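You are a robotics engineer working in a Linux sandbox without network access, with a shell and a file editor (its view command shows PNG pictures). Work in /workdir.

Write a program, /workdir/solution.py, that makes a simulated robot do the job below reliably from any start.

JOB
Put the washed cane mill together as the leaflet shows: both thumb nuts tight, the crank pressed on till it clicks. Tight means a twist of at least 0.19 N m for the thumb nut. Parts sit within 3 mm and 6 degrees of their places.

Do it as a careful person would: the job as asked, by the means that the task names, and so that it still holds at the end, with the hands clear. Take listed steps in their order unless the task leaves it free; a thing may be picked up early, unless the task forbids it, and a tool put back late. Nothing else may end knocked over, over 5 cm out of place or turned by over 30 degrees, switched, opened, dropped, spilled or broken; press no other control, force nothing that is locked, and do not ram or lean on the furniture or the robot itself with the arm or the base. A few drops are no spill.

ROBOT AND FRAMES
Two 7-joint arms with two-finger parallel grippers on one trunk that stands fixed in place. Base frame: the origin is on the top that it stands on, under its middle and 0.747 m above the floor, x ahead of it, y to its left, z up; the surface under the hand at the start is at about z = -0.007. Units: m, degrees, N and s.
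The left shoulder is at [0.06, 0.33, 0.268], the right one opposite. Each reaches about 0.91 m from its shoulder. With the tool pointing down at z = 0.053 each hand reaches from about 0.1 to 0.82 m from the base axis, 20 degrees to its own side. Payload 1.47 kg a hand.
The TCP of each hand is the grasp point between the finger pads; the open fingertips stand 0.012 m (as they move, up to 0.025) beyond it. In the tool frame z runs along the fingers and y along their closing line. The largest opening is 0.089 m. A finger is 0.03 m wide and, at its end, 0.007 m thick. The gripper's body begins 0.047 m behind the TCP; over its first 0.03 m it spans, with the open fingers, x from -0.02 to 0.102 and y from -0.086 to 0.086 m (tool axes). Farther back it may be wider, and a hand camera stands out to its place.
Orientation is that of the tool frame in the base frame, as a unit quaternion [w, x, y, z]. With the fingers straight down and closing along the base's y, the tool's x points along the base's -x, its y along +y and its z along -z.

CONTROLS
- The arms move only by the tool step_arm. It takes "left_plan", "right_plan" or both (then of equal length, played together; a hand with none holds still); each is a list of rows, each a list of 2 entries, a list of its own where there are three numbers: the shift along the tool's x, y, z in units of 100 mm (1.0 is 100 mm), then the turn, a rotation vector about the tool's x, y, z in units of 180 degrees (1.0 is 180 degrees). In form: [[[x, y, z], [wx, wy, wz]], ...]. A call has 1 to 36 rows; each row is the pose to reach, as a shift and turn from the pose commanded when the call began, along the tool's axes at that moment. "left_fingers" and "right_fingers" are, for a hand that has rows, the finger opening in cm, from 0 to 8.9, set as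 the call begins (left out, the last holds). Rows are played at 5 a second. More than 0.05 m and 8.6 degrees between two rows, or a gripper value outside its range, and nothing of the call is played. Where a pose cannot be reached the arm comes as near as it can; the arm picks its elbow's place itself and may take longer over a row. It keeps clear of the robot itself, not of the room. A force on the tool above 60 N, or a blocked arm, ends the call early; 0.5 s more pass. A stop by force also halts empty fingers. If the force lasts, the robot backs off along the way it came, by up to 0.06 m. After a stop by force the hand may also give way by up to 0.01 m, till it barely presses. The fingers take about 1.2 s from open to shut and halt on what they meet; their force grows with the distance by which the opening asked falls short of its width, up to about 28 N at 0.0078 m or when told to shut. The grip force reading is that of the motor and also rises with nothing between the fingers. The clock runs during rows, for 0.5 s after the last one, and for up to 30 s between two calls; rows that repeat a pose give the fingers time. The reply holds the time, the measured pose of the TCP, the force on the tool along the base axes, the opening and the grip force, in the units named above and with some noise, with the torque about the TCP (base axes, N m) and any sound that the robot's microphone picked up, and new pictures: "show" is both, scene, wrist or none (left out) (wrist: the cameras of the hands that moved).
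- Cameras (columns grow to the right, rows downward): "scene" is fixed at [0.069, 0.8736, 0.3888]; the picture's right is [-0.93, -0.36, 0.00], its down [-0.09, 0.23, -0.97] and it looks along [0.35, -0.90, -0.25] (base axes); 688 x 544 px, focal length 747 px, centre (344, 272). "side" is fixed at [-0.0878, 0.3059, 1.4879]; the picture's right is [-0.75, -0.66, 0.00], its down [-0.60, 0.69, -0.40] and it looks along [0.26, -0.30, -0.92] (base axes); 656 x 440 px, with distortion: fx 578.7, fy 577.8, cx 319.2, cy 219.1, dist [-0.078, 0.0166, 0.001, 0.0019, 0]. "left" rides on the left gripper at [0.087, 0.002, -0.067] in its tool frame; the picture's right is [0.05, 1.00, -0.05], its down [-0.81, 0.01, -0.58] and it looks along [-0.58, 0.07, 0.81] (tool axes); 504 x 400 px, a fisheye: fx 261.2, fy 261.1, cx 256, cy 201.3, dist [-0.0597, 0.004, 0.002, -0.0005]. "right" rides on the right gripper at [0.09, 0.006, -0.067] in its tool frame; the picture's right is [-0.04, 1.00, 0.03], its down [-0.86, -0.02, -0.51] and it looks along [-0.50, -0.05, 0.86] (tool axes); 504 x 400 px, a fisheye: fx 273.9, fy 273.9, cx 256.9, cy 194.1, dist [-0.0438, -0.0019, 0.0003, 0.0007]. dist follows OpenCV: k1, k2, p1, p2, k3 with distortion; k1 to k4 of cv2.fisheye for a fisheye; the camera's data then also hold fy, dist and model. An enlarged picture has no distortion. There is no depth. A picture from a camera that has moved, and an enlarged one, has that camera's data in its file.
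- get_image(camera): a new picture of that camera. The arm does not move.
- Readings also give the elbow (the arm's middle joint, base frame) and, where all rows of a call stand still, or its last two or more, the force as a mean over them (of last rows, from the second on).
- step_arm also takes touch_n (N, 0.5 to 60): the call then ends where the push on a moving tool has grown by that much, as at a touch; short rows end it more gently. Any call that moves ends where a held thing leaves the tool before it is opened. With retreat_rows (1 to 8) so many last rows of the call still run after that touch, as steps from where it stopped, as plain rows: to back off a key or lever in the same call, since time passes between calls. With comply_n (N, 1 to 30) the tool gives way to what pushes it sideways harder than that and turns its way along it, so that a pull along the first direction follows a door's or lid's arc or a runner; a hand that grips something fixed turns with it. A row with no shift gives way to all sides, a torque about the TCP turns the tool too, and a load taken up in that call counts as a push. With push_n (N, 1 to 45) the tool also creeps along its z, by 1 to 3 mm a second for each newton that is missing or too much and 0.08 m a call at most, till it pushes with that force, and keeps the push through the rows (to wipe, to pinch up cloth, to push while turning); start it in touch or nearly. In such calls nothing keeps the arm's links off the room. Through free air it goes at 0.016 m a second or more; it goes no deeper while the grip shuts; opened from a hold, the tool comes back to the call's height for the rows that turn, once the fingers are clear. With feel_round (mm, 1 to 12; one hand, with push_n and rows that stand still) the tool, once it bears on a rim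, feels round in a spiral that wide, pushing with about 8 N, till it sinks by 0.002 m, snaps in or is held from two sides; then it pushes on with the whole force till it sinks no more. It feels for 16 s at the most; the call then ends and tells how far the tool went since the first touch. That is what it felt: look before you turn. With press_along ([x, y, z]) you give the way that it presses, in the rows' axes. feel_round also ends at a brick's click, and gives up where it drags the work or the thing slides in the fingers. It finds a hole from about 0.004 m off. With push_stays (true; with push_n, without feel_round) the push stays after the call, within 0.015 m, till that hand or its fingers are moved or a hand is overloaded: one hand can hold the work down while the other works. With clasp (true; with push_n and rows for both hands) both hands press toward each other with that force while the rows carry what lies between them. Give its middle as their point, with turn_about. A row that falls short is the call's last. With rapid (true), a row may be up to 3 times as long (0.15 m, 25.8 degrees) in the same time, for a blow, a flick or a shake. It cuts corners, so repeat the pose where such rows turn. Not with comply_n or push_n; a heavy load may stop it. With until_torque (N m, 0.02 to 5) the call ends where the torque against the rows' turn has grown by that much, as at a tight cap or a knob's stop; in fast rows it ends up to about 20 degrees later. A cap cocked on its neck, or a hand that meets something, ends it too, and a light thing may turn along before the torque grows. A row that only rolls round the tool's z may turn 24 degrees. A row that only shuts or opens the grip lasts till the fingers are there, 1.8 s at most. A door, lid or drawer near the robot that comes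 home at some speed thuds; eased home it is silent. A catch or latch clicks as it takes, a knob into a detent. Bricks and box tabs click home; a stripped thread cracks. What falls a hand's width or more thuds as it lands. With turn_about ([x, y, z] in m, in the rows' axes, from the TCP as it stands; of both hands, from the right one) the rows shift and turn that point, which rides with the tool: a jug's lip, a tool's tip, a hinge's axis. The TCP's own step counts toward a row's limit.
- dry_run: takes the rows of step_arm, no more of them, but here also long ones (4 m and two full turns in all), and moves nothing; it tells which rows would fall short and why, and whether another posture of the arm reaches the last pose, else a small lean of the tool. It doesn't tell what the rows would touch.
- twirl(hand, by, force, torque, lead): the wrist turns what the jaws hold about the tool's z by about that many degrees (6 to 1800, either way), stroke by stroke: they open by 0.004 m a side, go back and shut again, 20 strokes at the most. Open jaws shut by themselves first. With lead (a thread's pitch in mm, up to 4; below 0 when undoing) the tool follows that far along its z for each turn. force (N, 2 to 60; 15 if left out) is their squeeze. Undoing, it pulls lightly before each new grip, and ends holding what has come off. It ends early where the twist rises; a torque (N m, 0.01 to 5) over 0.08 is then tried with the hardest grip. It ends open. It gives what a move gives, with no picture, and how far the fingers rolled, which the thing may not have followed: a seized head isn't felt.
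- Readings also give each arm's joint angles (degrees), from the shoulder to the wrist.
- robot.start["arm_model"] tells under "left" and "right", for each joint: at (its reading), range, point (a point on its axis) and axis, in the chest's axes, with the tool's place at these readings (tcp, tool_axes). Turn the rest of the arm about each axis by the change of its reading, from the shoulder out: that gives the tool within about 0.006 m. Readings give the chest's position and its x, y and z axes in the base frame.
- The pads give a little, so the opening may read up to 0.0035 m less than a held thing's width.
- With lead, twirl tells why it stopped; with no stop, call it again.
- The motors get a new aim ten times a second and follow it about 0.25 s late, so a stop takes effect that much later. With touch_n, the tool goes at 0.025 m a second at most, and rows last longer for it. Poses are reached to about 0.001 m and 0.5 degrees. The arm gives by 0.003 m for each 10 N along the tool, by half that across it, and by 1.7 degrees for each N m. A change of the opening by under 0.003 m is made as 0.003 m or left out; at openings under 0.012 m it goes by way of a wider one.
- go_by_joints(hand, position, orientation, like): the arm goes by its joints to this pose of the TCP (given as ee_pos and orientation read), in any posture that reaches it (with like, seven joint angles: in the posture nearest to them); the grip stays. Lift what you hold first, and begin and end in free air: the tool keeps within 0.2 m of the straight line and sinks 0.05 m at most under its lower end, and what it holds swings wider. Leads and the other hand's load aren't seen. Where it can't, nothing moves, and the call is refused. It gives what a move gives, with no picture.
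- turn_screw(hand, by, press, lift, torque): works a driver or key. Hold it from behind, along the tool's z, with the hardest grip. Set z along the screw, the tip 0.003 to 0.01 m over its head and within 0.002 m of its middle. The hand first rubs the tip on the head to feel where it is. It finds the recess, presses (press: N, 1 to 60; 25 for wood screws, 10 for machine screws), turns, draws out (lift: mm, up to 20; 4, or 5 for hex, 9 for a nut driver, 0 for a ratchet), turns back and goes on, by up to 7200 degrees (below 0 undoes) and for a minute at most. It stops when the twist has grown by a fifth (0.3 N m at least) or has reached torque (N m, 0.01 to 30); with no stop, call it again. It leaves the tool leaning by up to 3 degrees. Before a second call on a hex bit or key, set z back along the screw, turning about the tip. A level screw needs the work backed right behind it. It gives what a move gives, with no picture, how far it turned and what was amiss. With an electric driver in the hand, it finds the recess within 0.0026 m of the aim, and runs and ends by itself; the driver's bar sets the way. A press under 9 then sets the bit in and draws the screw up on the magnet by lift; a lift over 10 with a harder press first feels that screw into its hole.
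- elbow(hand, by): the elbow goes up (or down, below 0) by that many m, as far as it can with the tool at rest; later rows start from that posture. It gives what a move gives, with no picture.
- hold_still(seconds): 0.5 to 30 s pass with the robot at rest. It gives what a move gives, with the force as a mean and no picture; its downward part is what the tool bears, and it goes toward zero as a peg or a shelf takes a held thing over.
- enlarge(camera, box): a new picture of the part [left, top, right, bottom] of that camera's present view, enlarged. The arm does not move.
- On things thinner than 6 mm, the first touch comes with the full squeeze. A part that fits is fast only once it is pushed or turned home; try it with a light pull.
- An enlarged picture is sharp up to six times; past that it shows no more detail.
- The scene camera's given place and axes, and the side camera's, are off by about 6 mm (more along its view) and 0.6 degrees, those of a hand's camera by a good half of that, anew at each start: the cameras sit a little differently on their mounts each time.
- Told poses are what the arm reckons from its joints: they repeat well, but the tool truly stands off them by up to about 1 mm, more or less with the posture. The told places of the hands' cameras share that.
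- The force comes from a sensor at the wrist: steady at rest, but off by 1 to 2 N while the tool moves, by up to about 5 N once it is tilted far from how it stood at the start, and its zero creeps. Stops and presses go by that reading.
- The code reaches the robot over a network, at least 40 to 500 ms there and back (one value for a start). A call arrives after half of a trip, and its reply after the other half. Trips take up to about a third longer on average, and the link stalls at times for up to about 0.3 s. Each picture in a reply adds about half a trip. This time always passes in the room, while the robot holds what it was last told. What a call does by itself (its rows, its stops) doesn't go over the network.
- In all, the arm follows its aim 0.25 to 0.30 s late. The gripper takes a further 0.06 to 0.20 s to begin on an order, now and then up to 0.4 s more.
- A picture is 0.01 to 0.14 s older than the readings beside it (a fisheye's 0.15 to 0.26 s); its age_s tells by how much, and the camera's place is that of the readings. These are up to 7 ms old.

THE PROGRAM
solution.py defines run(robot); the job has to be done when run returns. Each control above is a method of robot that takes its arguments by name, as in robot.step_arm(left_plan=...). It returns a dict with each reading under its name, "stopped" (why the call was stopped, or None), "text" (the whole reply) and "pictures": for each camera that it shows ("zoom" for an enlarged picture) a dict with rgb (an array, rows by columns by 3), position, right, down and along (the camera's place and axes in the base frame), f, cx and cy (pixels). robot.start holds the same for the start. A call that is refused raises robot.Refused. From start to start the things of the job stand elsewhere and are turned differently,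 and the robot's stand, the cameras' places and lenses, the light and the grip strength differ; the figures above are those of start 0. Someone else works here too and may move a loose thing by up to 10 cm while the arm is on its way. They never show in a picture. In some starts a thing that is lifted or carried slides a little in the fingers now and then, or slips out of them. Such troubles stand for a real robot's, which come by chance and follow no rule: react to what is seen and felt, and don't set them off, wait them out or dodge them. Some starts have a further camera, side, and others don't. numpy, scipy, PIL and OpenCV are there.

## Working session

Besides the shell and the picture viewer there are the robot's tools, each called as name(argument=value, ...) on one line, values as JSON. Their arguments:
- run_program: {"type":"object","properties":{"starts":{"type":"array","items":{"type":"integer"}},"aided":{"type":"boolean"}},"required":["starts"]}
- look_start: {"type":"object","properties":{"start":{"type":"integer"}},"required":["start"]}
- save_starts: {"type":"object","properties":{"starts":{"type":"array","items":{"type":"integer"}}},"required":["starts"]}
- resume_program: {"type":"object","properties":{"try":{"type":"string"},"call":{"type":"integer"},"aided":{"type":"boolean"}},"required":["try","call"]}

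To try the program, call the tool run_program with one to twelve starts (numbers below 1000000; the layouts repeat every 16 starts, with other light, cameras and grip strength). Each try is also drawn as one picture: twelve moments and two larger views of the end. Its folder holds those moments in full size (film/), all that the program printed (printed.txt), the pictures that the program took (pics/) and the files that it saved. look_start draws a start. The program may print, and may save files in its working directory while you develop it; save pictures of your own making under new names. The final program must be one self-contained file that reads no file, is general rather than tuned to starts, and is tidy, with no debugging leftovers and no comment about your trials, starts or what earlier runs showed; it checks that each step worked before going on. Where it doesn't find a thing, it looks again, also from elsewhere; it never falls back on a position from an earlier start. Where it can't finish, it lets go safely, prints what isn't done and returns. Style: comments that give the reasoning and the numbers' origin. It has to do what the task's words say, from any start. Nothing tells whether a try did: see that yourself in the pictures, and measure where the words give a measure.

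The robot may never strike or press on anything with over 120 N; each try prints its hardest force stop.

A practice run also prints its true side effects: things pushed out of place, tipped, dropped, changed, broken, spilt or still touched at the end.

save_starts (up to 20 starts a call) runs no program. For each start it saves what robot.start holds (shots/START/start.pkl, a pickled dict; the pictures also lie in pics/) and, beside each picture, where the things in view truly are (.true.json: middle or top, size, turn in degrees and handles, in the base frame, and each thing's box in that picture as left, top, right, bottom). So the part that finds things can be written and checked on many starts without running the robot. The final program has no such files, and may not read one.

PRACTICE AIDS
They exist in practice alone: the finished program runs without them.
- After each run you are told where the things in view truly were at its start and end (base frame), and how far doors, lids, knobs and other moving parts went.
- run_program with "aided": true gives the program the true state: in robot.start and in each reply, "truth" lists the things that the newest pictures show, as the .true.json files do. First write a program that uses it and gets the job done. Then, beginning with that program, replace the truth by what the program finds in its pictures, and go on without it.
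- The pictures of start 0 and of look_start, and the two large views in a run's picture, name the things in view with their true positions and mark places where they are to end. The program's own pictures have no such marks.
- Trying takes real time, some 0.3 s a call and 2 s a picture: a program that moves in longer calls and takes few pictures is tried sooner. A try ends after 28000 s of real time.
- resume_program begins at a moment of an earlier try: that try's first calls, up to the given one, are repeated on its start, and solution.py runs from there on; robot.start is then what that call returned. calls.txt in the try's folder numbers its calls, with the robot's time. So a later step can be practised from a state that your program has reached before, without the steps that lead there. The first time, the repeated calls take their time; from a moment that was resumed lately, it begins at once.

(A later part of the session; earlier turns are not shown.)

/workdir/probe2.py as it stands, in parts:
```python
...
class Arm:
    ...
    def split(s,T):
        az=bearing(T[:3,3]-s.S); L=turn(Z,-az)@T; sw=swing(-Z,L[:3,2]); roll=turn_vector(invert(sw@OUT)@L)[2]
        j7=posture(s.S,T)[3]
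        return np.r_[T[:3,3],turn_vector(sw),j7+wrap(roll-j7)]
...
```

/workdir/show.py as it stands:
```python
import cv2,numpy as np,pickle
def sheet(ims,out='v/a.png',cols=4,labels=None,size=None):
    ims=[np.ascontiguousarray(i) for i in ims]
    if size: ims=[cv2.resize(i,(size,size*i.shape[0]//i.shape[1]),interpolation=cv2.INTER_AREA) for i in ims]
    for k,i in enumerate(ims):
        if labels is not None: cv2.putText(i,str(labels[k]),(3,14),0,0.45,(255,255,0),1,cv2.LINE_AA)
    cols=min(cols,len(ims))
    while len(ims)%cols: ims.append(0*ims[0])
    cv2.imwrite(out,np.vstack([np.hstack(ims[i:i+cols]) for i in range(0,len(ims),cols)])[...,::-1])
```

```bash
cd /workdir && cat src/c_parts.py
```

```text
# ----------------------------------------------------------------------------
# The kit's drawings, measured from enlarged pictures, in millimetres at size 1.
# The mill's frame: origin on the table under the middle roller, x toward the
# cup's end, y toward the back. Each part is drawn upright, as it is fitted.
# ----------------------------------------------------------------------------

DECK, POST_TOP, STUD_TOP, SEAT_FLOOR = 47.3, 130.45, 155.5, 3.7
ROLLERS_X, POSTS_X = (0.0, -54.0, 54.0), (-106.1, 106.1)
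SEAT, FEED_SLOT, CHUTE_SLOT = (56.8, -102.3), (-27.05, -42.7, 34.1), (56.9, -53.2, 31.0)
SHANK, FLANGE, STUB, PLATE, CUP_HEIGHT, SPIGOT = 11.32, 7.62, 14.95, 11.2, 30.1, 9.8
TEETH = 14
BOARD = 5.7


def socket(x, y, z, half_length):
    """The walls of a slot, the pillar under them, and the slot itself."""
    across = (x - half_length - 3.6, x + half_length + 3.6)
    return ([box(across, (y - 6.55, y + 6.55), (z, z + 13.25)), box(across, (y - 6.55, -40), (4, z), drawn=False)],
            slot((x - half_length, x + half_length), (y - 2.95, y + 2.95), (z, z + 13.25)))


def mill_shape():
    (feed_walls, feed_slot), (chute_walls, chute_slot) = socket(*FEED_SLOT, 24.2), socket(*CHUTE_SLOT, 10.17)
    post = [(0, DECK), (9.42, DECK), (9.42, POST_TOP), (3.74, POST_TOP), (3.74, 153.5), (2.8, STUD_TOP), (0, STUD_TOP)]
    seat = [(0, 0), (32.14, 0), (32.14, 10.4), (27.16, 10.4), (25.27, 8.45), (25.27, SEAT_FLOOR), (0, SEAT_FLOOR)]
    return Shape([box((-121.2, 121.2), (-35.95, 34.1), (2, DECK)), box((-128.3, 128.3), (-59.2, 38.4), (0, 4.2)),
                  box((-121.2, 121.2), (-47.3, -30), (2, 33.2)), box((-89.6, 89.6), (29.3, 33.7), (42, 52.85)),
                  *feed_walls, *chute_walls, Lathe(seat, shift((*SEAT, 0))),
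                  *(Lathe(post, shift((x, 0, 0))) for x in POSTS_X)],
                 [feed_slot, chute_slot, *(bore(9.8, 34.2, DECK, x) for x in ROLLERS_X)], step=3.5)


def roller_shape(height):
    tooth = [(x, side * y, z) for x, y in ((22.5, 2.8), (29.37, 1.5)) for side in (-1, 1) for z in (77.3, 83.4)]
    return Shape([Lathe([(0, 0), (4.5, 0), (5.63, 1.2), (5.63, STUB), (22.6, STUB), (23.6, 15.85), (23.6, 72.8),
                         (23.25, 88.0), (5.63, 88.0), (5.63, height - 1.2), (4.5, height), (0, height)]),
                  Convex(tooth + [(22.5, 0, 72.6), (22.5, 0, 88.1)], copies=TEETH)], step=2.5)


def chute_shape():
    slope = shift((0, 0, 14.5)) @ turn(X, 3.0)
    return Shape([box((-9.5, 9.5), (-1.9, 1.9), (0, 15)), box((-13.2, 13.2), (-42.0, 14.3), (0, 1.9), slope),
                  *(box(x, (-42.0, 14.3), (0, 11.8), slope) for x in ((-13.2, -11.35), (11.35, 13.2)))])


class Grip:
    """Where the pads may go: their closing line, the width there, and the patch between two corners
    that they bear on. Only a final grip serves to fit the part; the others serve to turn it over."""

    def __init__(self, closing, width, corner, opposite, final=True, cost=0.0):
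        self.closing, self.width, self.final, self.cost = closing, width, final, cost
        self.corners = np.array([corner, opposite], float)


class Kind:
    """A sort of part. rests: its directions that can point up as it lies on the table.
    turns: into how many equal turns round its z it looks the same (0: it is round)."""

    def __init__(self, name, count, shape, colours, turns, rests, grips=()):
        self.name, self.count, self.shape, self.colours = name, count, shape, colours
        self.turns, self.grips = turns, grips
        self.rests = [swing(up, Z) if up[2] > -0.9999 else turn(Y, 180) for up in unit(rests)]


def roller(name, count, height):
    return Kind(name, count, roller_shape(height), ("brown", "grey"), 0, [Z, (1, 0, 0.086)],
                [Grip(Y, 11.3, (0, 0, 90), (0, 0, height - 1.5)), Grip(Y, 47.2, (0, 0, 35), (0, 0, 68), cost=0.5)])


MILL = Kind("mill", 1, mill_shape(), ("green",), 1, [Z])
BUSH = Kind("bush", 6, Shape([Lathe([(6.15, 0), (8.38, 0), (9.46, 1.1), (9.46, SHANK), (13.23, SHANK), (13.23, 18.94),
                                     (7.35, 18.94), (6.15, 17.7)])], step=1.5),
            ("yellow",), 0, [Z, -Z, X, (1, 0, 0.37)],
            [Grip(Y, 26.5, (0, 0, SHANK), (0, 0, 18.9)), Grip(Y, 18.9, (0, 0, 1), (0, 0, 10), final=False)])
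LONG_ROLLER, SHORT_ROLLER = roller("long-axle roller", 1, 137.1), roller("short-axle roller", 2, 112.6)
FEED_PLATE = Kind("feed plate", 1, Shape([box((-23.57, 23.57), (-2.33, 2.33), (0, 69.9))],
                                         [bore(15.2, -2.33, 2.33, 0, 43.4, turn(X, 90))]),
                  ("red",), 2, [Z, Y, X, -Z],
                  [Grip(Y, 4.7, (-20, 0, 56), (20, 0, 69.9)), Grip(X, 47.1, (0, -2.3, 46), (0, 2.3, 69.9)),
                   Grip(Y, 4.7, (-22, 0, 2), (22, 0, 28), final=False)])
CUP = Kind("cup", 1, Shape([Lathe([(0, 0), (23.45, 0), (24.63, 1.35), (24.63, CUP_HEIGHT), (21.47, CUP_HEIGHT),
                                   (21.47, 3.9), (0, 3.9)])]),
           ("grey",), 0, [Z, -Z, X],
           [Grip(Y, 49.3, (0, 0, 13), (0, 0, CUP_HEIGHT)), Grip(Y, 49.3, (0, 0, 2), (0, 0, 18), final=False)])
STRAINER = Kind("strainer", 1, Shape([Lathe([(0, 0), (18.6, 0), (20.75, 1.73), (20.75, SPIGOT), (25.92, SPIGOT),
                                             (25.92, 18.37), (17.8, 18.37), (17.8, 2.6), (0, 2.6)])]),
                ("yellow",), 0, [Z, -Z, X],
                [Grip(Y, 52.0, (0, 0, SPIGOT), (0, 0, 18.37)), Grip(Y, 41.5, (0, 0, 1.7), (0, 0, 9), final=False)])
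CHUTE = Kind("chute", 1, chute_shape(), ("grey",), 1, [(0, 0.364, 1), X, -X, (0, 0.052, -1)],
             [Grip(X, 26.4, (0, -30, 14), (0, -2, 25)), Grip((0, 1, 0.052), 56.3, (-13, -14, 14), (13, -14.6, 25), final=False)])
TOP_PLATE = Kind("top plate", 1, Shape([box((-121.7, 121.7), (-19.83, 19.83), (0, PLATE))],
                                       [*(bore(10.1, 0, PLATE, x) for x in ROLLERS_X),
                                        *(bore(4.58, 0, PLATE, x) for x in POSTS_X)], step=3),
                 ("green",), 2, [Z, Y], [Grip(Y, 39.7, (-16, 0, 0), (16, 0, PLATE))])
NUT = Kind("thumb nut", 2, Shape([Lathe([(4.05, 0), (8.4, 0), (8.4, 4.9), (13.45, 4.9), (13.45, 15.17), (4.05, 15.17)])],
                                 step=1.5),
           ("grey",), 0, [Z, -Z, X],
           [Grip(Y, 28.2, (0, 0, 4.9), (0, 0, 15.1)), Grip(Y, 16.8, (0, 0, 0), (0, 0, 4.4), final=False)])
CRANK = Kind("crank", 1, Shape([Lathe([(7.3, 0), (12.27, 0), (12.27, 21.5), (0, 21.5), (0, 17), (6, 17), (6, 1.3)]),
                                box((9, 111.9), (-6.95, 6.95), (8.0, 15.3)),
                                Lathe([(0, 15.3), (9.45, 15.3), (9.45, 56.4), (6.6, 59.2), (0, 59.2)], shift((102.6, 0, 0)))]),
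             ("red", "brown"), 1, [(-0.028, 1, 0), (-0.028, -1, 0), (-0.08, 0, 1)],
             [Grip(Y, 24.5, (0, 0, 3), (0, 0, 21.5)), Grip(X, 18.9, (102.6, 0, 22), (102.6, 0, 56), final=False),
              Grip(Z, 7.4, (35, -7, 11.65), (70, 7, 11.65), final=False)])
KINDS = (BUSH, LONG_ROLLER, SHORT_ROLLER, FEED_PLATE, CUP, STRAINER, CHUTE, TOP_PLATE, NUT, CRANK)

# What is fixed to the table round the mill, in the mill's frame: two draining boards and the leaflet's stand.
FURNITURE = (
    Shape([box((-402, -165), (-109, 71.4), (0, BOARD)), box((-402, -165), (9, 66), (3, 22))], step=5),
    Shape([box((165.2, 434.8), (-91.2, 124.9), (0, BOARD)), box((264.7, 288), (68.4, 96.5), (3, 13.4)),
           box((404, 430), (99, 112), (3, 19.8)), box((406, 424.4), (69.4, 76.6), (3, 20.3)),
           box((212.6, 222), (-88, -39), (3, 15.1)), box((373.6, 383), (-88, -39), (3, 15.1)),
           box((320.5, 377.2), (75.5, 89.4), (3, 18.9))], [slot((324, 373.7), (79, 86), (BOARD, 18.9))], step=5),
    Shape([Convex([(x, y, z) for x in (116, 536) for y, z in ((197, 0), (342, 259), (360, 0))])], step=10))
TABLE_X, TABLE_Y = (-630, 620), (-400, 420)
```

```bash
cd /workdir && cat src/d_vision.py src/e_search.py
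```

```text
# ----------------------------------------------------------------------------
# Fitting a shape's edges to enlarged (and so undistorted) pictures
# ----------------------------------------------------------------------------

# Brightness and two colour differences: brass on pine differs in colour more than in brightness.
OPPONENT = np.array([[0.33, 0.34, 0.33], [0.7, -0.7, 0.0], [0.3, 0.3, -0.6]], np.float32)
FAINTEST_EDGE = 4.0     # grey levels; just above what the grain leaves after smoothing


class View:
    """An enlarged picture, the camera's pose, and the hand's own parts that stand in its way."""

    def __init__(self, picture, T, screens=(), gains=(1, 1, 1)):
        self.rgb, self.f, self.gains = picture["rgb"], picture["f"], np.float32(gains)
        self.centre = np.array([picture["cx"], picture["cy"]]) - 0.5
        self.T, self.screens = T, list(screens)

    @property
    def eye(self):
        return self.T[:3, 3]

    def project(self, points):
        q = (points - self.eye) @ self.T[:3, :3]
        return self.centre + self.f * q[..., :2] / np.maximum(q[..., 2:], 1e-3)

    def shows(self, points, border=4):
        uv = self.project(points)
        return np.all((uv > border) & (uv < np.array(self.rgb.shape[1::-1]) - 1 - border), axis=-1)

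    def pixels_per_metre(self, points):
        return self.f / ((points - self.eye) @ self.T[:3, 2])

    def on_level(self, uv, z):
        rays = np.column_stack([(uv - self.centre) / self.f, np.ones(len(uv))]) @ self.T[:3, :3].T
        return self.eye + rays * ((z - self.eye[2]) / np.minimum(rays[:, 2:], -0.2))

    def visible(self, points, others):
        seen = self.shows(points)
        if seen.any():
            # Only bodies near the line of sight can hide anything.
            middle = points[seen].mean(0)
            spread, line = norm(points[seen] - middle).max(), self.eye - middle
            for body in (*self.screens, *others):
                along = np.clip((body.middle - middle) @ line / (line @ line), 0, 1)
                if seen.any() and norm(body.middle - middle - along * line) < body.radius + spread:
                    seen[seen] = ~body.hides(points[seen], self.eye)
        return seen

    def edges_of(self, body, others):
        """Edge points of the body (in its own frame) that this picture ought to show."""
        points, tangents = body.shape.seen_edges(body.local(self.eye))
        world = body.world(points)
        across = norm(np.cross(tangents @ body.T[:3, :3].T, unit(world - self.eye))) > 0.3
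        seen = across & self.visible(world, others)
        return points[seen], tangents[seen]

    def find_edges(self, points, tangents, reach):
        """Looks across each predicted edge for the real one, within reach (m).

        Gives the offsets in pixels, their contrast, and how an offset changes as its point moves."""
        uv, scale = self.project(points), self.pixels_per_metre(points)
        along = unit(self.project(points + 1e-4 * tangents) - uv)
        across = along[:, ::-1] * [1, -1]
        span = max(3.0, reach * np.median(scale))
        step, blur = span / 9, max(1.0, span / 12)
        side = 2 * blur
        grid = (uv[:, None, None] + across[:, None, None] * (np.arange(-11, 12) * step)[:, None]
                + along[:, None, None] * np.array([-side, 0, side])[:, None, None])
        u0, v0 = np.maximum(grid.min((0, 1, 2)) - 3 * blur, 0).astype(int)
        u1, v1 = np.maximum(grid.max((0, 1, 2)) + 3 * blur, 0).astype(int) + 2
        crop = self.rgb[v0:v1, u0:u1]
        if not crop.size:
            return np.zeros(len(uv)), np.zeros(len(uv)), np.zeros((len(uv), 3))
        image = cv2.GaussianBlur(cv2.transform(crop.astype(np.float32), OPPONENT), (0, 0), blur)
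        strip = cv2.remap(image, (grid - [u0, v0]).reshape(len(uv), -1, 2).astype(np.float32), None,
                          cv2.INTER_LINEAR, borderMode=cv2.BORDER_REPLICATE).reshape(len(uv), 3, 23, 3)
        # A step of height h, blurred, has the slope h / (2.5 blur). Edges that run over 30 degrees off cancel out.
        rise = norm((strip[:, :, 2:] - strip[:, :, :-2]).mean(1)) / (2 * step)
        skew = norm(strip[:, 2, 1:-1] - strip[:, 0, 1:-1]) / (2 * side)
        left, mid, right = rise[:, :-2], rise[:, 1:-1], rise[:, 2:]
        contrast = np.sqrt(np.maximum(mid ** 2 - 3 * skew[:, 1:-1] ** 2, 0)) * 2.5 * blur
        contrast *= (mid >= left) & (mid > right) & (contrast > FAINTEST_EDGE)
        offset = (np.arange(-9, 10) + 0.5 * (right - left) / np.maximum(2 * mid - left - right, 1e-6)) * step
        best = np.argmax(contrast / (contrast + 15) * np.exp(-(np.arange(-9, 10) / 8) ** 2), axis=1)
        rows = np.arange(len(uv))
        slope = np.column_stack([across, -dot(across, uv - self.centre) / self.f]) * scale[:, None]
        return np.clip(offset[rows, best], -span, span), contrast[rows, best], slope @ self.T[:3, :3].T


def fit(body, views, others=(), reach=0.004, give=(0.01,) * 3, lean=(10.0,) * 3, axes=np.eye(3)):
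    """Moves the body so that its edges lie on those in the pictures; returns the share of them that do.

    give (m) and lean (degrees), along and round `axes`, say how far the first guess may be off."""
    guess, pivot = body.T, body.middle
    stiffness = 1 / np.r_[give, np.radians(lean)] ** 2
    reaches = [reach * 0.6 ** i for i in range(9) if reach * 0.6 ** i > 0.0007] + [0.0005, 0.0005]
    edges, seen_at = [], None
    body.support = body.seen = 0
    for reach in reaches:
        if seen_at is None or norm(apply(body.T - seen_at, body.shape.hull[::20] * MM)).max() > 0.002:
            edges, seen_at = [(v, *v.edges_of(body, others)) for v in views], body.T
        rows = []
        for view, points, tangents in edges:
            if len(points) > 5:
                world = body.world(points)
                offset, contrast, slope = view.find_edges(world, tangents @ body.T[:3, :3].T, reach)
                # An edge is good to half a pixel, and the drawing to 0.1 mm.
                scale = view.pixels_per_metre(world)
                noise = np.hypot(0.5, 0.0001 * scale)
                J = np.hstack([slope @ axes, np.cross(world - body.middle, slope) @ axes])
                rows.append(np.column_stack([J / noise[:, None], offset / noise, contrast,
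                                             np.maximum(reach * scale / noise, 4)]))
        if not rows:
            return 0.0
        rows = np.vstack(rows)
        J, (offset, contrast, limit) = rows[:, :6], rows[:, 6:].T
        gone = np.r_[(body.middle - pivot) @ axes, np.radians(turn_vector(body.T @ invert(guess))) @ axes]
        move = np.zeros(6)
        for tight in (1.2, 0.8, 0.6, 0.6):
            weight = contrast / (contrast + 10) * np.maximum(1 - ((offset - J @ move) / (tight * limit)) ** 2, 0) ** 2
            # Neighbouring points err together, and coarse rounds are less sure than fine ones.
            weight *= 0.2 * (4 / limit) ** 2
            information = (J.T * weight) @ J
            move = np.linalg.solve(information + np.diag(stiffness), (J.T * weight) @ offset - stiffness * gone)
        body.T = shift(axes @ move[:3]) @ turn(axes @ np.degrees(move[3:]), about=body.middle) @ body.T
        body.support = float(np.mean((contrast > 0) & (np.abs(offset - J @ move) < 2.5)))
        body.seen, body.information = len(rows), information
    return body.support


# ----------------------------------------------------------------------------
# Searching a picture for a kind of part
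# ----------------------------------------------------------------------------

# Hue from and to (degrees), saturation from and to; wide, since light and paint vary.
COLOURS = {"green": (105, 180, 0.25, 1), "yellow": (28, 66, 0.45, 1), "red": (-30, 16, 0.4, 1),
           "brown": (-5, 36, 0.25, 1), "grey": (0, 360, 0, 0.27)}
DIRECTIONS = 8      # edge directions told apart
FEATURES = 72       # edge points in a template
CELL = 100 * MM     # over this much of the table, a part looks the same wherever it lies


class Part(Body):
    def __init__(self, kind, T, size):
        super().__init__(kind.shape, T, size)
        self.kind, self.fitted = kind, False

    def turned_from(self, T):
        """Degrees between this pose and T, not counting turns that leave the part looking the same."""
        lean = angle(self.T[:3, 2], T[:3, 2])
        if not self.kind.turns or lean > 90:
            return lean
        spin = turn_vector(invert(T) @ swing(self.T[:3, 2], T[:3, 2]) @ self.T)[2]
        return np.hypot(lean, wrap(spin, 360 / self.kind.turns))


def colour_mask(view, colours):
    balanced = cv2.GaussianBlur(view.rgb, (0, 0), 1).astype(np.float32) * view.gains
    hue, saturation, _ = cv2.split(cv2.cvtColor(balanced + np.float32(4), cv2.COLOR_RGB2HSV))
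    mask = np.zeros(hue.shape, bool)
    for h0, h1, s0, s1 in map(COLOURS.get, colours):
        mask |= ((hue - h0) % 360 <= h1 - h0) & (saturation >= s0) & (saturation <= s1)
    return mask


def edge_maps(view, zoom):
    """For each direction, how much every pixel of the shrunk picture looks like an edge that runs so (0 to 255)."""
    small = cv2.resize(view.rgb, None, fx=zoom, fy=zoom, interpolation=cv2.INTER_AREA)
    image = cv2.GaussianBlur(cv2.transform(small.astype(np.float32), OPPONENT), (0, 0), 0.7)
    gx, gy = (cv2.Sobel(image, cv2.CV_32F, i, 1 - i, scale=1 / 8) for i in (1, 0))
    c, s = dot(gy, gy) - dot(gx, gx), -2 * dot(gx, gy)
    energy = np.hypot(c, s) + 1e-6
    # Strength levels off early, so that a dark nut on a dark table counts like a bright cup.
    strength = 255 * energy / (energy + (1 + 0.015 * image[..., 0]) ** 2)
    return [(strength * np.maximum((c * np.cos(a) + s * np.sin(a)) / energy, 0) ** 2).astype(np.uint8)
            for a in np.arange(DIRECTIONS) * 2 * np.pi / DIRECTIONS]


@functools.cache
def template(shape, direction):
    points, tangents = shape.seen_edges(shape.middle + 400 * unit(direction))
    across = norm(np.cross(tangents, unit(direction))) > 0.5
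    chosen = np.linspace(0, across.sum() - 1, FEATURES).astype(int)
    return np.array([points[across][chosen] - shape.middle, tangents[across][chosen]])


def attitudes(kind, rests, step):
    """Each way of lying, at every heading that looks different."""
    for rest in rests:
        upright = abs(rest[2, 2]) > 0.999
        span = 360 if not upright else 360 // kind.turns if kind.turns else 1
        for heading in range(0, span, step):
            yield turn(Z, heading) @ rest


class Matcher:
    """Lays templates over edge maps that are smeared and thinned out by a stride."""

    def __init__(self, view, maps, zoom, stride, shape, size, level):
        self.view, self.zoom, self.shape, self.scale, self.level = view, zoom / stride, shape, size * MM, level
        smear = np.ones((max(3, 2 * stride - 1),) * 2)
        self.maps = np.array([cv2.dilate(m, smear)[::stride, ::stride] for m in maps])
        self.pad = int(2 * shape.radius + CELL / MM) // stride + 2
        self.padded = np.pad(self.maps, ((0, 0), (self.pad,) * 2, (self.pad,) * 2))

    def middles(self, turns, pixel):
        drop = ((self.shape.hull - self.shape.middle) @ turns[:, 2].T).min(0) * self.scale
        return self.view.on_level(np.tile(np.divide(pixel, self.zoom), (len(turns), 1)), self.level - drop[:, None])

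    def scores(self, turns, corner, side):
        """Mean edge strength under each turned template, with its middle at each pixel of a square."""
        view, centre = self.view, np.add(corner, side / 2)
        middles = self.middles(turns, centre)
        directions = np.round(unit(np.einsum("ni,nij->nj", view.eye - middles, turns)) * 3).astype(int)
        features = np.array([template(self.shape, tuple(d)) for d in directions.tolist()])
        features = features @ np.swapaxes(turns, 1, 2)[:, None] * self.scale
        points = view.project(middles[:, None] + features[:, 0])
        slant = np.round(bearing(view.project(middles[:, None] + features.sum(1)) - points) / 180 * DIRECTIONS)
        windows = np.lib.stride_tricks.sliding_window_view(self.padded, (side, side), (1, 2))
        at = np.clip(np.round(points * self.zoom - side / 2) + self.pad, 0, np.array(windows.shape[2:0:-1]) - 1).astype(int)
        return windows[slant.astype(int) % DIRECTIONS, at[..., 1], at[..., 0]].sum(1, dtype=np.uint16) / np.float32(255 * FEATURES)

    def everywhere(self, turns, side):
        rows, columns = self.maps.shape[1:]
        scores = np.zeros((len(turns), rows + side, columns + side), np.float32)
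        for row, column in itertools.product(range(0, rows, side), range(0, columns, side)):
            near = self.maps[:, max(row - 8, 0):row + side + 8, max(column - 8, 0):column + side + 8]
            if (near.max((1, 2)) > 128).sum() >= DIRECTIONS / 2:
                scores[:, row:row + side, column:column + side] = self.scores(turns, (column, row), side)
        return scores[:, :rows, :columns]

    def best_near(self, kind, R, uv):
        spread = [0] if not kind.turns and abs(R[2, 2]) > 0.999 else np.arange(-9, 10, 3)
        turns = np.array([turn(Z, a)[:3, :3] @ R for a in spread])
        corner = np.round(uv * self.zoom).astype(int) - 6
        scores = self.scores(turns, corner, 13)
        i, row, column = np.unravel_index(scores.argmax(), scores.shape)
        T = pose(turns[i], self.middles(turns[[i]], corner + [column, row])[0]) @ shift(-self.shape.middle * self.scale)
        return scores.max(), Part(kind, T, self.scale / MM)


def search(view, kinds, level, size, rests=None):
    """Likely places of such parts lying at about that level: for each a score and its rival poses, the best first."""
    middle = view.on_level(np.array([view.rgb.shape[1::-1]]) / 2, level)
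    zoom = min(1.0, 1000 / view.pixels_per_metre(middle)[0])
    per_metre = view.pixels_per_metre(middle)[0] * zoom
    maps, places = edge_maps(view, zoom), []
    for kind in kinds:
        mask = cv2.resize(colour_mask(view, kind.colours).astype(np.uint8), maps[0].shape[::-1])
        tinted = maps * cv2.dilate(mask, np.ones((5, 5)))
        # Headings 15 degrees apart leave the far ends an eighth of the radius off: the first pass allows for that.
        stride = int(np.clip(round(kind.shape.radius * MM * per_metre / 11), 2, 8))
        coarse, fine = (Matcher(view, tinted, zoom, s, kind.shape, size, level) for s in (stride, (stride + 2) // 4))
        turns = np.array(list(attitudes(kind, rests or kind.rests, 15)))[:, :3, :3]
        scores = coarse.everywhere(turns, int(CELL * per_metre / stride))
        best = scores.max(0)
        peaks = (best > 0.42) & (best >= cv2.dilate(best, np.ones((9, 9))))
        for row, column in sorted(np.argwhere(peaks), key=lambda rc: -best[tuple(rc)])[:kind.count + 3]:
            around = scores[:, max(row - 2, 0):row + 3, max(column - 2, 0):column + 3].max((1, 2))
            rivals = sorted((fine.best_near(kind, turns[i], np.array([column, row]) / coarse.zoom)
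                             for i in np.argsort(-around)[:10] if around[i] > 0.8 * around.max()), key=lambda r: -r[0])
            distinct = []
            for score, part in rivals:
                if score > 0.8 * rivals[0][0] and all(part.turned_from(other.T) > 15 for other in distinct):
                    distinct.append(part)
            places.append((rivals[0][0], distinct))
    return sorted(places, key=lambda place: -place[0])
```

```bash
cd /workdir && cat src/f_arm.py probe3.py devlib.py cal0.py
```

```text
# ----------------------------------------------------------------------------
# An arm with its hand and camera
# ----------------------------------------------------------------------------

# From arm_model: shoulder to elbow, elbow to wrist, the two offsets from there to the TCP,
# and the angles by which the roll joints' axes lie off the two links.
UPPER_ARM, FOREARM, WRIST_OUT, WRIST_BACK = 0.2977, 0.3512, 0.076, 0.247
UPPER_SKEW, FORE_SKEW = 10.2, 12.75
WIDEST = 0.089
DOWN = np.diag([1.0, -1, -1, 1])    # fingers down, camera toward +x


class Trouble(Exception):
    """A step did not go as planned; the caller looks again and plans anew."""


def fingertip(width):
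    """How far the tips stand beyond the TCP: they ride on 55 mm links, from 12 mm when open to 25 mm."""
    return np.sqrt(0.055 ** 2 - (width / 2 - 0.009) ** 2) - 0.030


def camera_pose(picture):
    u, _, vt = np.linalg.svd(np.array([picture["right"], picture["down"], picture["along"]]).T)
    return pose(u @ vt, picture["position"])


@functools.cache
def finger_shape(width_mm):
    tip = fingertip(width_mm * MM) / MM
    return Shape([box((-17, 17), (width_mm / 2 - 1.5, width_mm / 2 + 9), (tip - 43, tip + 1)),
                  box((-10, 10), (width_mm / 2, width_mm / 2 + 17), (tip - 75, tip - 4))], step=10)


@functools.cache
def hand_balls(width_mm, gap_mm):
    """The hand as balls (x, y, z, radius; tool frame, m), open by a gap on each side of a part that wide.
    The first ten are the fingertips. The radii hold the clearance wanted: 0.7 mm at the pads, 3 mm elsewhere."""
    tip, y = fingertip(width_mm * MM) / MM, width_mm / 2 + gap_mm
    half = [(x, y + 3, tip - back, 3.7) for back in (3, 10, 18, 27, 37) for x in (-12.5, -6, 0, 6, 12.5)]
    half += [(x, y + 8, tip - back, 7) for back in (13, 23, 33, 44) for x in (-3, 3)]
    half += [(0, y + 12, tip - 48, 12), (0, y + 26, tip - 61, 12), (0, y + 39, tip - 73, 14), (0, 50, -72, 14)]
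    half += [(x, across, -59, 15) for x in (-12, 12) for across in (10, 24, 38)]
    half += [(0, 24, -78, 30), (0, 18, -105, 36), (0, 13, -135, 41), (-45, 7, -93, 16), (-45, 7, -110, 16)]
    balls = [(x, side * y, z, r) for x, y, z, r in half for side in (-1, 1)]
    balls += [(0, 0, -175, 45), (0, 0, -210, 45), (0, 0, -247, 52), (48, 0, -114, 12), (66, 0, -102, 12)]
    return np.array(balls) * MM


class Arm:
    def __init__(self, robot, side):
        self.robot, self.side = robot, side
        self.model, self.chest = robot.start["arm_model"][side], np.array(robot.start["chest position"])
        self.shoulder = self.chest + self.model["point"][0]
        # The left arm's roll joints count the other way round.
        self.signs = np.array([1] * 7 if side == "right" else [-1, 1, -1, 1, -1, 1, -1])
        self.lens = robot.start["pictures"][side]
        self.read(robot.start)
        self.mount = invert(self.T) @ camera_pose(self.lens)
        self.correction = np.eye(4)     # from the camera's told pose to its true one
        self.gains = np.ones(3)         # take the colour cast out of this camera's pictures
        self.parked = False
        self.held = self.hold = None    # the part in the fingers, and its pose in the tool frame

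    def read(self, reply):
        w, x, y, z = reply[self.side + "_orientation"]
        self.T = pose(Rotation.from_quat([x, y, z, w]).as_matrix(), reply[self.side + "_ee_pos"])
        self.width = reply[self.side + "_gripper_width"]
        self.force, self.torque = np.array(reply[self.side + "_ft_force"]), np.array(reply[self.side + "_torque"])
        self.joints = self.signs * reply[self.side + "_joint angles"]
        return reply

    def call(self, control, **arguments):
        try:
            reply = self.read(getattr(self.robot, control)(**arguments))
        except self.robot.Refused as refusal:
            raise Trouble(f"{control} was refused: {refusal}") from None
        if self.held:
            self.held.T = self.T @ self.hold
        return reply

    def posture(self, T):
        """Joint angles for tool poses with the elbow straight up, whether they are in easy reach, and points along the forearm."""
        x, z = T[..., :3, 0], T[..., :3, 2]
        wrist = flange = T[..., :3, 3] - WRIST_BACK * z - self.shoulder
        for i in range(10):
            out, length = unit(wrist * [1, 1, 0]), np.clip(norm(wrist), 0.06, UPPER_ARM + FOREARM - 1e-4)
            rise = np.arcsin(unit(wrist)[..., 2])
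            upper = rise + np.arccos((UPPER_ARM ** 2 + length ** 2 - FOREARM ** 2) / (2 * UPPER_ARM * length))
            fore = (rise - np.arccos((FOREARM ** 2 + length ** 2 - UPPER_ARM ** 2) / (2 * FOREARM * length))
                    - np.radians(FORE_SKEW))
            along, hinge = out * np.cos(fore)[..., None] + Z * np.sin(fore)[..., None], np.cross(out, Z)
            offset = unit(along - dot(along, z)[..., None] * z if i else np.cross(hinge, z))
            change = flange - WRIST_OUT * offset - wrist
            wrist = wrist + change * (0.6 if i else 1)
        bent = np.cross(z, offset)
        j2 = 90 - np.degrees(upper) - UPPER_SKEW
        j5 = np.degrees(np.arctan2(dot(np.cross(hinge, bent), along), dot(hinge, bent)))
        j7 = np.degrees(np.arctan2(dot(np.cross(offset, x), z), dot(offset, x)))
        joints = np.stack([bearing(out), j2, 0 * j2, 90 - j2 - np.degrees(fore), j5, angle(along, z), j7], -1)
        # Keep off the stretched and the folded arm, the straight wrist, the own column and the joints' ends.
        easy = ((norm(wrist) < 0.635) & (norm(wrist[..., :2]) > 0.125) & (norm(change) < 0.003)
                & np.all((joints > [-115, -90, -1, 0, -125, 13, -155]) & (joints < [115, 100, 1, 176, 125, 150, 155]), axis=-1))
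        elbow = UPPER_ARM * (out * np.cos(upper)[..., None] + Z * np.sin(upper)[..., None])
        return joints, easy, self.shoulder + np.array([wrist + share * (elbow - wrist) for share in (0, 0.2, 0.4, 0.6, 0.8, 1)])

    def tool_at(self, joints):
        T = pose(np.transpose(self.model["tool_axes"]), self.model["tcp"])
        for point, axis, degrees in reversed(list(zip(self.model["point"], self.model["axis"],
                                                      self.signs * joints - self.model["at"]))):
            T = turn(axis, degrees, np.array(point)) @ T
        return shift(self.chest) @ T

    def balls(self, T, width, gap=0.0):
        """Middles and radii of the balls that stand for the hand, its camera and the forearm."""
        hand, forearm = hand_balls(round(width / MM), round(gap / MM)), self.posture(T)[2]
        camera = apply(T @ self.mount, -0.013 * Z)
        return np.vstack([apply(T, hand[:, :3]), camera, forearm]), np.r_[hand[:, 3], 0.022, [0.055] * len(forearm)]

    def swing_to(self, T):
        """By the joints, which also puts the elbow back up: under rows alone it drifts sideways."""
        x, y, z, w = Rotation.from_matrix(T[:3, :3]).as_quat().tolist()
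        return self.call("go_by_joints", hand=self.side, position=T[:3, 3].tolist(), orientation=[w, x, y, z],
                         like=(self.signs * self.posture(T)[0]).tolist())

    def play(self, poses, fingers=None, **options):
        """Moves through the poses; rows count from the measured pose, so small errors don't pile up."""
        if fingers is not None:
            options[self.side + "_fingers"] = float(np.clip(fingers, 0, WIDEST) * 100)
        for i in range(0, len(poses), 36):
            steps = invert(self.T) @ np.array(poses[i:i + 36])
            rows = np.stack([steps[:, :3, 3] * 10, turn_vector(steps) / 180], axis=1)
            reply = self.call("step_arm", **{self.side + "_plan": rows.tolist()}, **options)
            if reply["stopped"]:
                break
        return reply

    def look(self, points):
        """An enlarged picture that takes in these points."""
        q = apply(invert(self.T @ self.mount @ self.correction), np.asarray(points))
        off_axis = np.arctan2(norm(q[:, :2]), q[:, 2])
        bent = off_axis * np.polyval([*self.lens["dist"][::-1], 1], off_axis ** 2)
        uv = unit(q[:, :2]) * bent[:, None] * [self.lens["f"], self.lens["fy"]] + [self.lens["cx"], self.lens["cy"]]
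        limit = np.array(self.lens["rgb"].shape[1::-1])
        # No use in enlarging over six times; a box that is too wide can't be undistorted.
        half = np.clip(np.ptp(uv, axis=0).max() / 2, limit[0] / 12, 170)
        middle = np.clip((uv.min(0) + uv.max(0)) / 2, half, limit - half)
        box = [int(v) for v in (*(middle - half), *(middle + half))]
        picture = self.robot.enlarge(camera=self.side, box=box)["pictures"]["zoom"]
        # The camera's axes are told with one more digit than the tool's.
        self.T = camera_pose(picture) @ invert(self.mount)
        fingers = [Body(finger_shape(round(self.width / MM)), self.T @ turn(Z, a)) for a in (0, 180)]
        return View(picture, camera_pose(picture) @ self.correction, fingers, self.gains)


def line(A, B, step=0.045):
    """Rows from A to B (without A), within the limits of 0.05 m and 8.6 degrees a row."""
    n = int(max(norm(B[:3, 3] - A[:3, 3]) / step, norm(turn_vector(B @ invert(A))) / 8)) + 1
    return [blend(A, B, (i + 1) / n) for i in range(n)]


import pickle
np.set_printoptions(precision=1,suppress=True,linewidth=170)
def log(*a): print(*a,file=open('log.txt','a'))
def jgo(a,T):
    j,ok,_=a.posture(T);q=Rotation.from_matrix(T[:3,:3]).as_quat()
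    o=a.call('go_by_joints',hand=a.side,position=T[:3,3].tolist(),orientation=q[[3,0,1,2]].tolist(),like=(j*a.signs).tolist())
    log('jgo',a.side,ok,o['t'],j,a.joints,(a.T[:3,3]-T[:3,3])/MM,o['stopped'])
def go(a,T,step=0.045,**k):
    o=a.play(line(a.T,T,step)+[T,T],**k)
    if norm(a.T[:3,3]-T[:3,3])>0.001 or o['stopped']: log('go',a.side,o['t'],a.posture(T)[0],a.joints,(a.T[:3,3]-T[:3,3])/MM,o['stopped'])
    return o
def ball(p,r): return np.array(p)+r*np.r_[np.eye(3),-np.eye(3)]
def station(a,target,az,tilt,dist,roll=0):
    C=turn(Z,az)@turn(Y,-tilt)@pose(np.array([[0,1,0],[1,0,0],[0,0,-1.]]).T)@turn(Z,roll); C[:3,3]=np.array(target)-C[:3,2]*dist
    return C@invert(a.mount)
def at(T,z): T=T.copy();T[2,3]=z;return T
def arms(robot):
    L,R=Arm(robot,'left'),Arm(robot,'right');c=pickle.load(open('/workdir/cal0.pkl','rb'));L.correction,R.correction=c['left'],c['right'];return L,R,c
data=[]
def snap(a,name,p,r,holder=None):
    v=a.look(ball(p,r));data.append(dict(name=name,side=a.side,T=a.T,w=a.width,C=v.T,pic=dict(rgb=v.rgb,f=v.f,cx=v.centre[0]+.5,cy=v.centre[1]+.5),H=holder and holder.T,hw=holder and holder.width));return v
import json,glob,cv2,numpy as np,pickle,os
from show import sheet
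np.set_printoptions(precision=2,suppress=True,linewidth=170)
def loadpic(f):
    f=f.rsplit('.',1)[0] if f.endswith(('.png','.json')) else f
    c=json.load(open(f+'.json'));c={k:(np.array(v) if isinstance(v,list) else v) for k,v in c.items()};c['rgb']=cv2.imread(f+'.png')[...,::-1].copy();return c
def ray(c,u,v,rot=True):
    if rot:u,v=503-u,503-v
    d=c['along']+c['right']*(u-c['cx'])/c['f']+c['down']*(v-c['cy'])/c['f'];return d/np.linalg.norm(d)
def tri(obs):
    A=np.zeros((3,3));b=np.zeros(3)
    for c,u,v in obs:
        d=ray(c,u,v);M=np.eye(3)-np.outer(d,d);A+=M;b+=M@c['position']
    return np.linalg.solve(A,b)
def onz(c,u,v,z):
    d=ray(c,u,v);return c['position']+d*(z-c['position'][2])/d[2]
def src(upto='z'):
    return ''.join(open(f).read() for f in sorted(glob.glob('/workdir/src/*.py')) if os.path.basename(f)[0]<=upto)
from fit_mill import *
dims,Ts,meta=pickle.load(open('mill_fit.pkl','rb'))
def P(x): return shift(x[:3]*MM)@turn(x[3:6])
pts=np.array([[-100,0,150],[100,0,150],[-100,-50,40],[100,30,40.]])*1.025e-3
def res(x,idx,size=None):
    M=P(x[12:18])@Ts[8];M=shift(x[12:15]*MM)@turn(x[15:18],about=Ts[8][:3,3])@Ts[8];s=1+x[18]/100;r=[]
    for g in idx:
        d=D[meta[g]];C=camT(d['pic']);E=P(x[:6] if d['hand']=='left' else x[6:12])
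        r.append((apply(C@E,apply(invert(C)@Ts[g],pts)*s)-apply(M,pts*s)).ravel()/MM)
    return np.r_[np.concatenate(r)/0.5,x[:12]/np.tile([3,3,5,.4,.4,.4],2),x[15:17]/0.3,(x[18]-0.2)/0.01]
if __name__=='__main__':
  for idx in(range(18),range(7),range(7,18),range(7,12),range(12,18),[0,2,4,7,9,11]):
    s=least_squares(res,np.zeros(19),args=(list(idx),));print(s.x[:6],s.x[6:12],s.x[12:15]+Ts[8][:3,3]*1000,s.x[15:]);
    if len(idx)==18:
        x=s.x;print((s.fun[:18*12].reshape(18,12)*.5).round(1))
  M=shift(x[12:15]*MM)@turn(x[15:18],about=Ts[8][:3,3])@Ts[8]
  pickle.dump(dict(left=P(x[:6]),right=P(x[6:12]),M=M,size=1.025*(1+x[18]/100)),open('cal0.pkl','wb'))
  for g in (0,1,8,9):
    d=D[meta[g]];A=invert(d['T'])@camT(d['pic']);print(A[:3,3]*1000,turn_vector(A))
  print({k:v for k,v in D[8]['pic'].items() if k!='rgb'}); np.set_printoptions(precision=6);print(D[8]['pic']['right'],D[8]['pic']['position'])
```

View /workdir/start0/pics/000_scene.png

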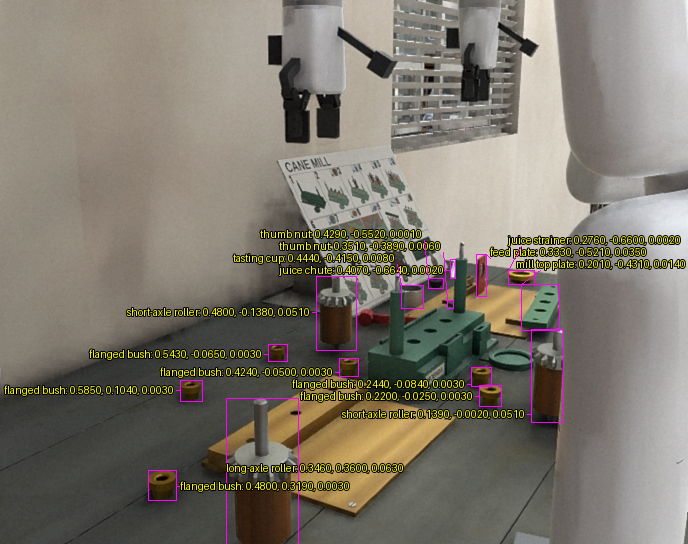

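```bash
cd /workdir && python3 -c "
import pickle,glob,numpy as np
for f in sorted(glob.glob('shots/*/start.pkl'),key=lambda s:int(s.split('/')[1])):
    s=pickle.load(open(f,'rb'));print(f.split('/')[1],s['left_ee_pos'],s['right_ee_pos'],s['left_joint angles'][6],s['right_joint angles'][6],np.round(s['pictures']['scene']['position'],2))
"; cat show.py; python3 -c "
import json;t=json.load(open('/workdir/shots/2/pics/000_scene.true.json'));print(t.keys());[print(x) for x in t['things'][:4]]"; python3 --version
```

```text
0 [0.4625, -0.0188, 0.332] [0.3606, -0.5297, 0.373] -137.2 140.5 [0.07 0.87 0.39]
1 [0.419, 0.1963, 0.3659] [0.365, -0.1412, 0.3572] -132.6 -140.0 [0.62 1.34 0.77]
2 [0.3365, 0.2002, 0.3725] [0.3896, -0.045, 0.3211] -145.1 -139.7 [-0.09  0.01  0.79]
3 [0.3784, 0.3645, 0.3061] [0.3907, 0.0221, 0.391] 154.7 -133.0 [ 0.48 -1.27  0.59]
4 [0.4255, 0.3144, 0.3408] [0.3862, -0.0658, 0.3359] -156.6 -141.4 [0.74 1.41 0.64]
5 [0.3854, 0.0711, 0.3629] [0.3656, -0.2835, 0.3497] -141.7 -145.7 [-0.1  -0.01  0.78]
6 [0.4618, 0.4255, 0.3374] [0.4624, -0.0257, 0.3353] 159.2 -142.1 [0.41 0.99 0.43]
7 [0.396, 0.2392, 0.3318] [0.3838, -0.0779, 0.4132] -142.9 -142.1 [0.65 0.87 0.53]
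8 [0.3913, 0.0077, 0.4167] [0.3502, -0.4248, 0.39] -135.9 145.1 [ 0.35 -1.06  0.43]
9 [0.3656, 0.2836, 0.3183] [0.3913, 0.0047, 0.3803] -138.4 -134.8 [0.31 1.09 0.47]
10 [0.3838, 0.2585, 0.3218] [0.3822, -0.0858, 0.3629] -153.7 -141.3 [ 0.34 -1.01  0.39]
12 [0.341, 0.1924, 0.3977] [0.3687, -0.1315, 0.3882] -148.9 -140.1 [ 0.1  -1.01  0.58]
13 [0.334, 0.2046, 0.3841] [0.3798, -0.0953, 0.3065] -148.8 -141.0 [ 0.17 -0.88  0.6 ]
14 [0.3801, 0.0938, 0.319] [0.3203, -0.2252, 0.4095] -141.0 -139.2 [-0.09 -0.01  0.79]
15 [0.3912, -0.0224, 0.3816] [0.3668, -0.5253, 0.3071] -133.1 138.6 [0.57 0.71 0.44]
16 [0.3154, -0.0581, 0.4126] [0.3573, -0.5322, 0.3694] -123.3 139.4 [0.54 0.86 0.37]
27 [0.318, -0.0405, 0.4199] [0.0687, -0.7306, 0.3494] -124.2 91.5 [0.53 0.74 0.38]
43 [0.3869, -0.055, 0.2913] [0.0683, -0.7302, 0.3439] -130.0 91.9 [ 0.55 -1.58  0.47]
1001 [0.3535, 0.2994, 0.3832] [0.3172, -0.0428, 0.4019] -143.2 -132.9 [-0.05  1.05  0.46]
500002 [0.3339, 0.2045, 0.4137] [0.3811, -0.0909, 0.307] -138.7 -141.2 [0.24 1.18 0.45]
import cv2,numpy as np,pickle
def sheet(ims,out='v/a.png',cols=4,labels=None,size=None):
    ims=[np.ascontiguousarray(i) for i in ims]
    if size: ims=[cv2.resize(i,(size,size*i.shape[0]//i.shape[1]),interpolation=cv2.INTER_AREA) for i in ims]
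    for k,i in enumerate(ims):
        if labels is not None: cv2.putText(i,str(labels[k]),(3,14),0,0.45,(255,255,0),1,cv2.LINE_AA)
    cols=min(cols,len(ims))
    while len(ims)%cols: ims.append(0*ims[0])
    cv2.imwrite(out,np.vstack([np.hstack(ims[i:i+cols]) for i in range(0,len(ims),cols)])[...,::-1])
dict_keys(['time_s', 'things'])
{'name': 'short-axle roller', 'centre': [0.458, 0.131, 0.054], 'size': [0.059, 0.058, 0.114], 'yaw': 17.0, 'tilt': 0, 'foot_top_z': [-0.003, 0.111], 'box': [334, 212, 354, 241]}
{'name': 'long-axle roller', 'centre': [0.145, 0.492, 0.066], 'size': [0.059, 0.058, 0.138], 'yaw': 164.0, 'tilt': 0, 'foot_top_z': [-0.003, 0.135]}
{'name': 'short-axle roller', 'centre': [0.426, 0.671, 0.025], 'size': [0.059, 0.058, 0.114], 'yaw': -174.0, 'tilt': 85, 'foot_top_z': [-0.022, 0.071], 'box': [160, 199, 195, 221]}
{'name': 'flanged bush', 'centre': [0.53, 0.291, 0.007], 'size': [0.027, 0.027, 0.019], 'yaw': 176.0, 'tilt': 0, 'foot_top_z': [-0.003, 0.016], 'box': [297, 204, 305, 213]}
Python 3.13.15
```

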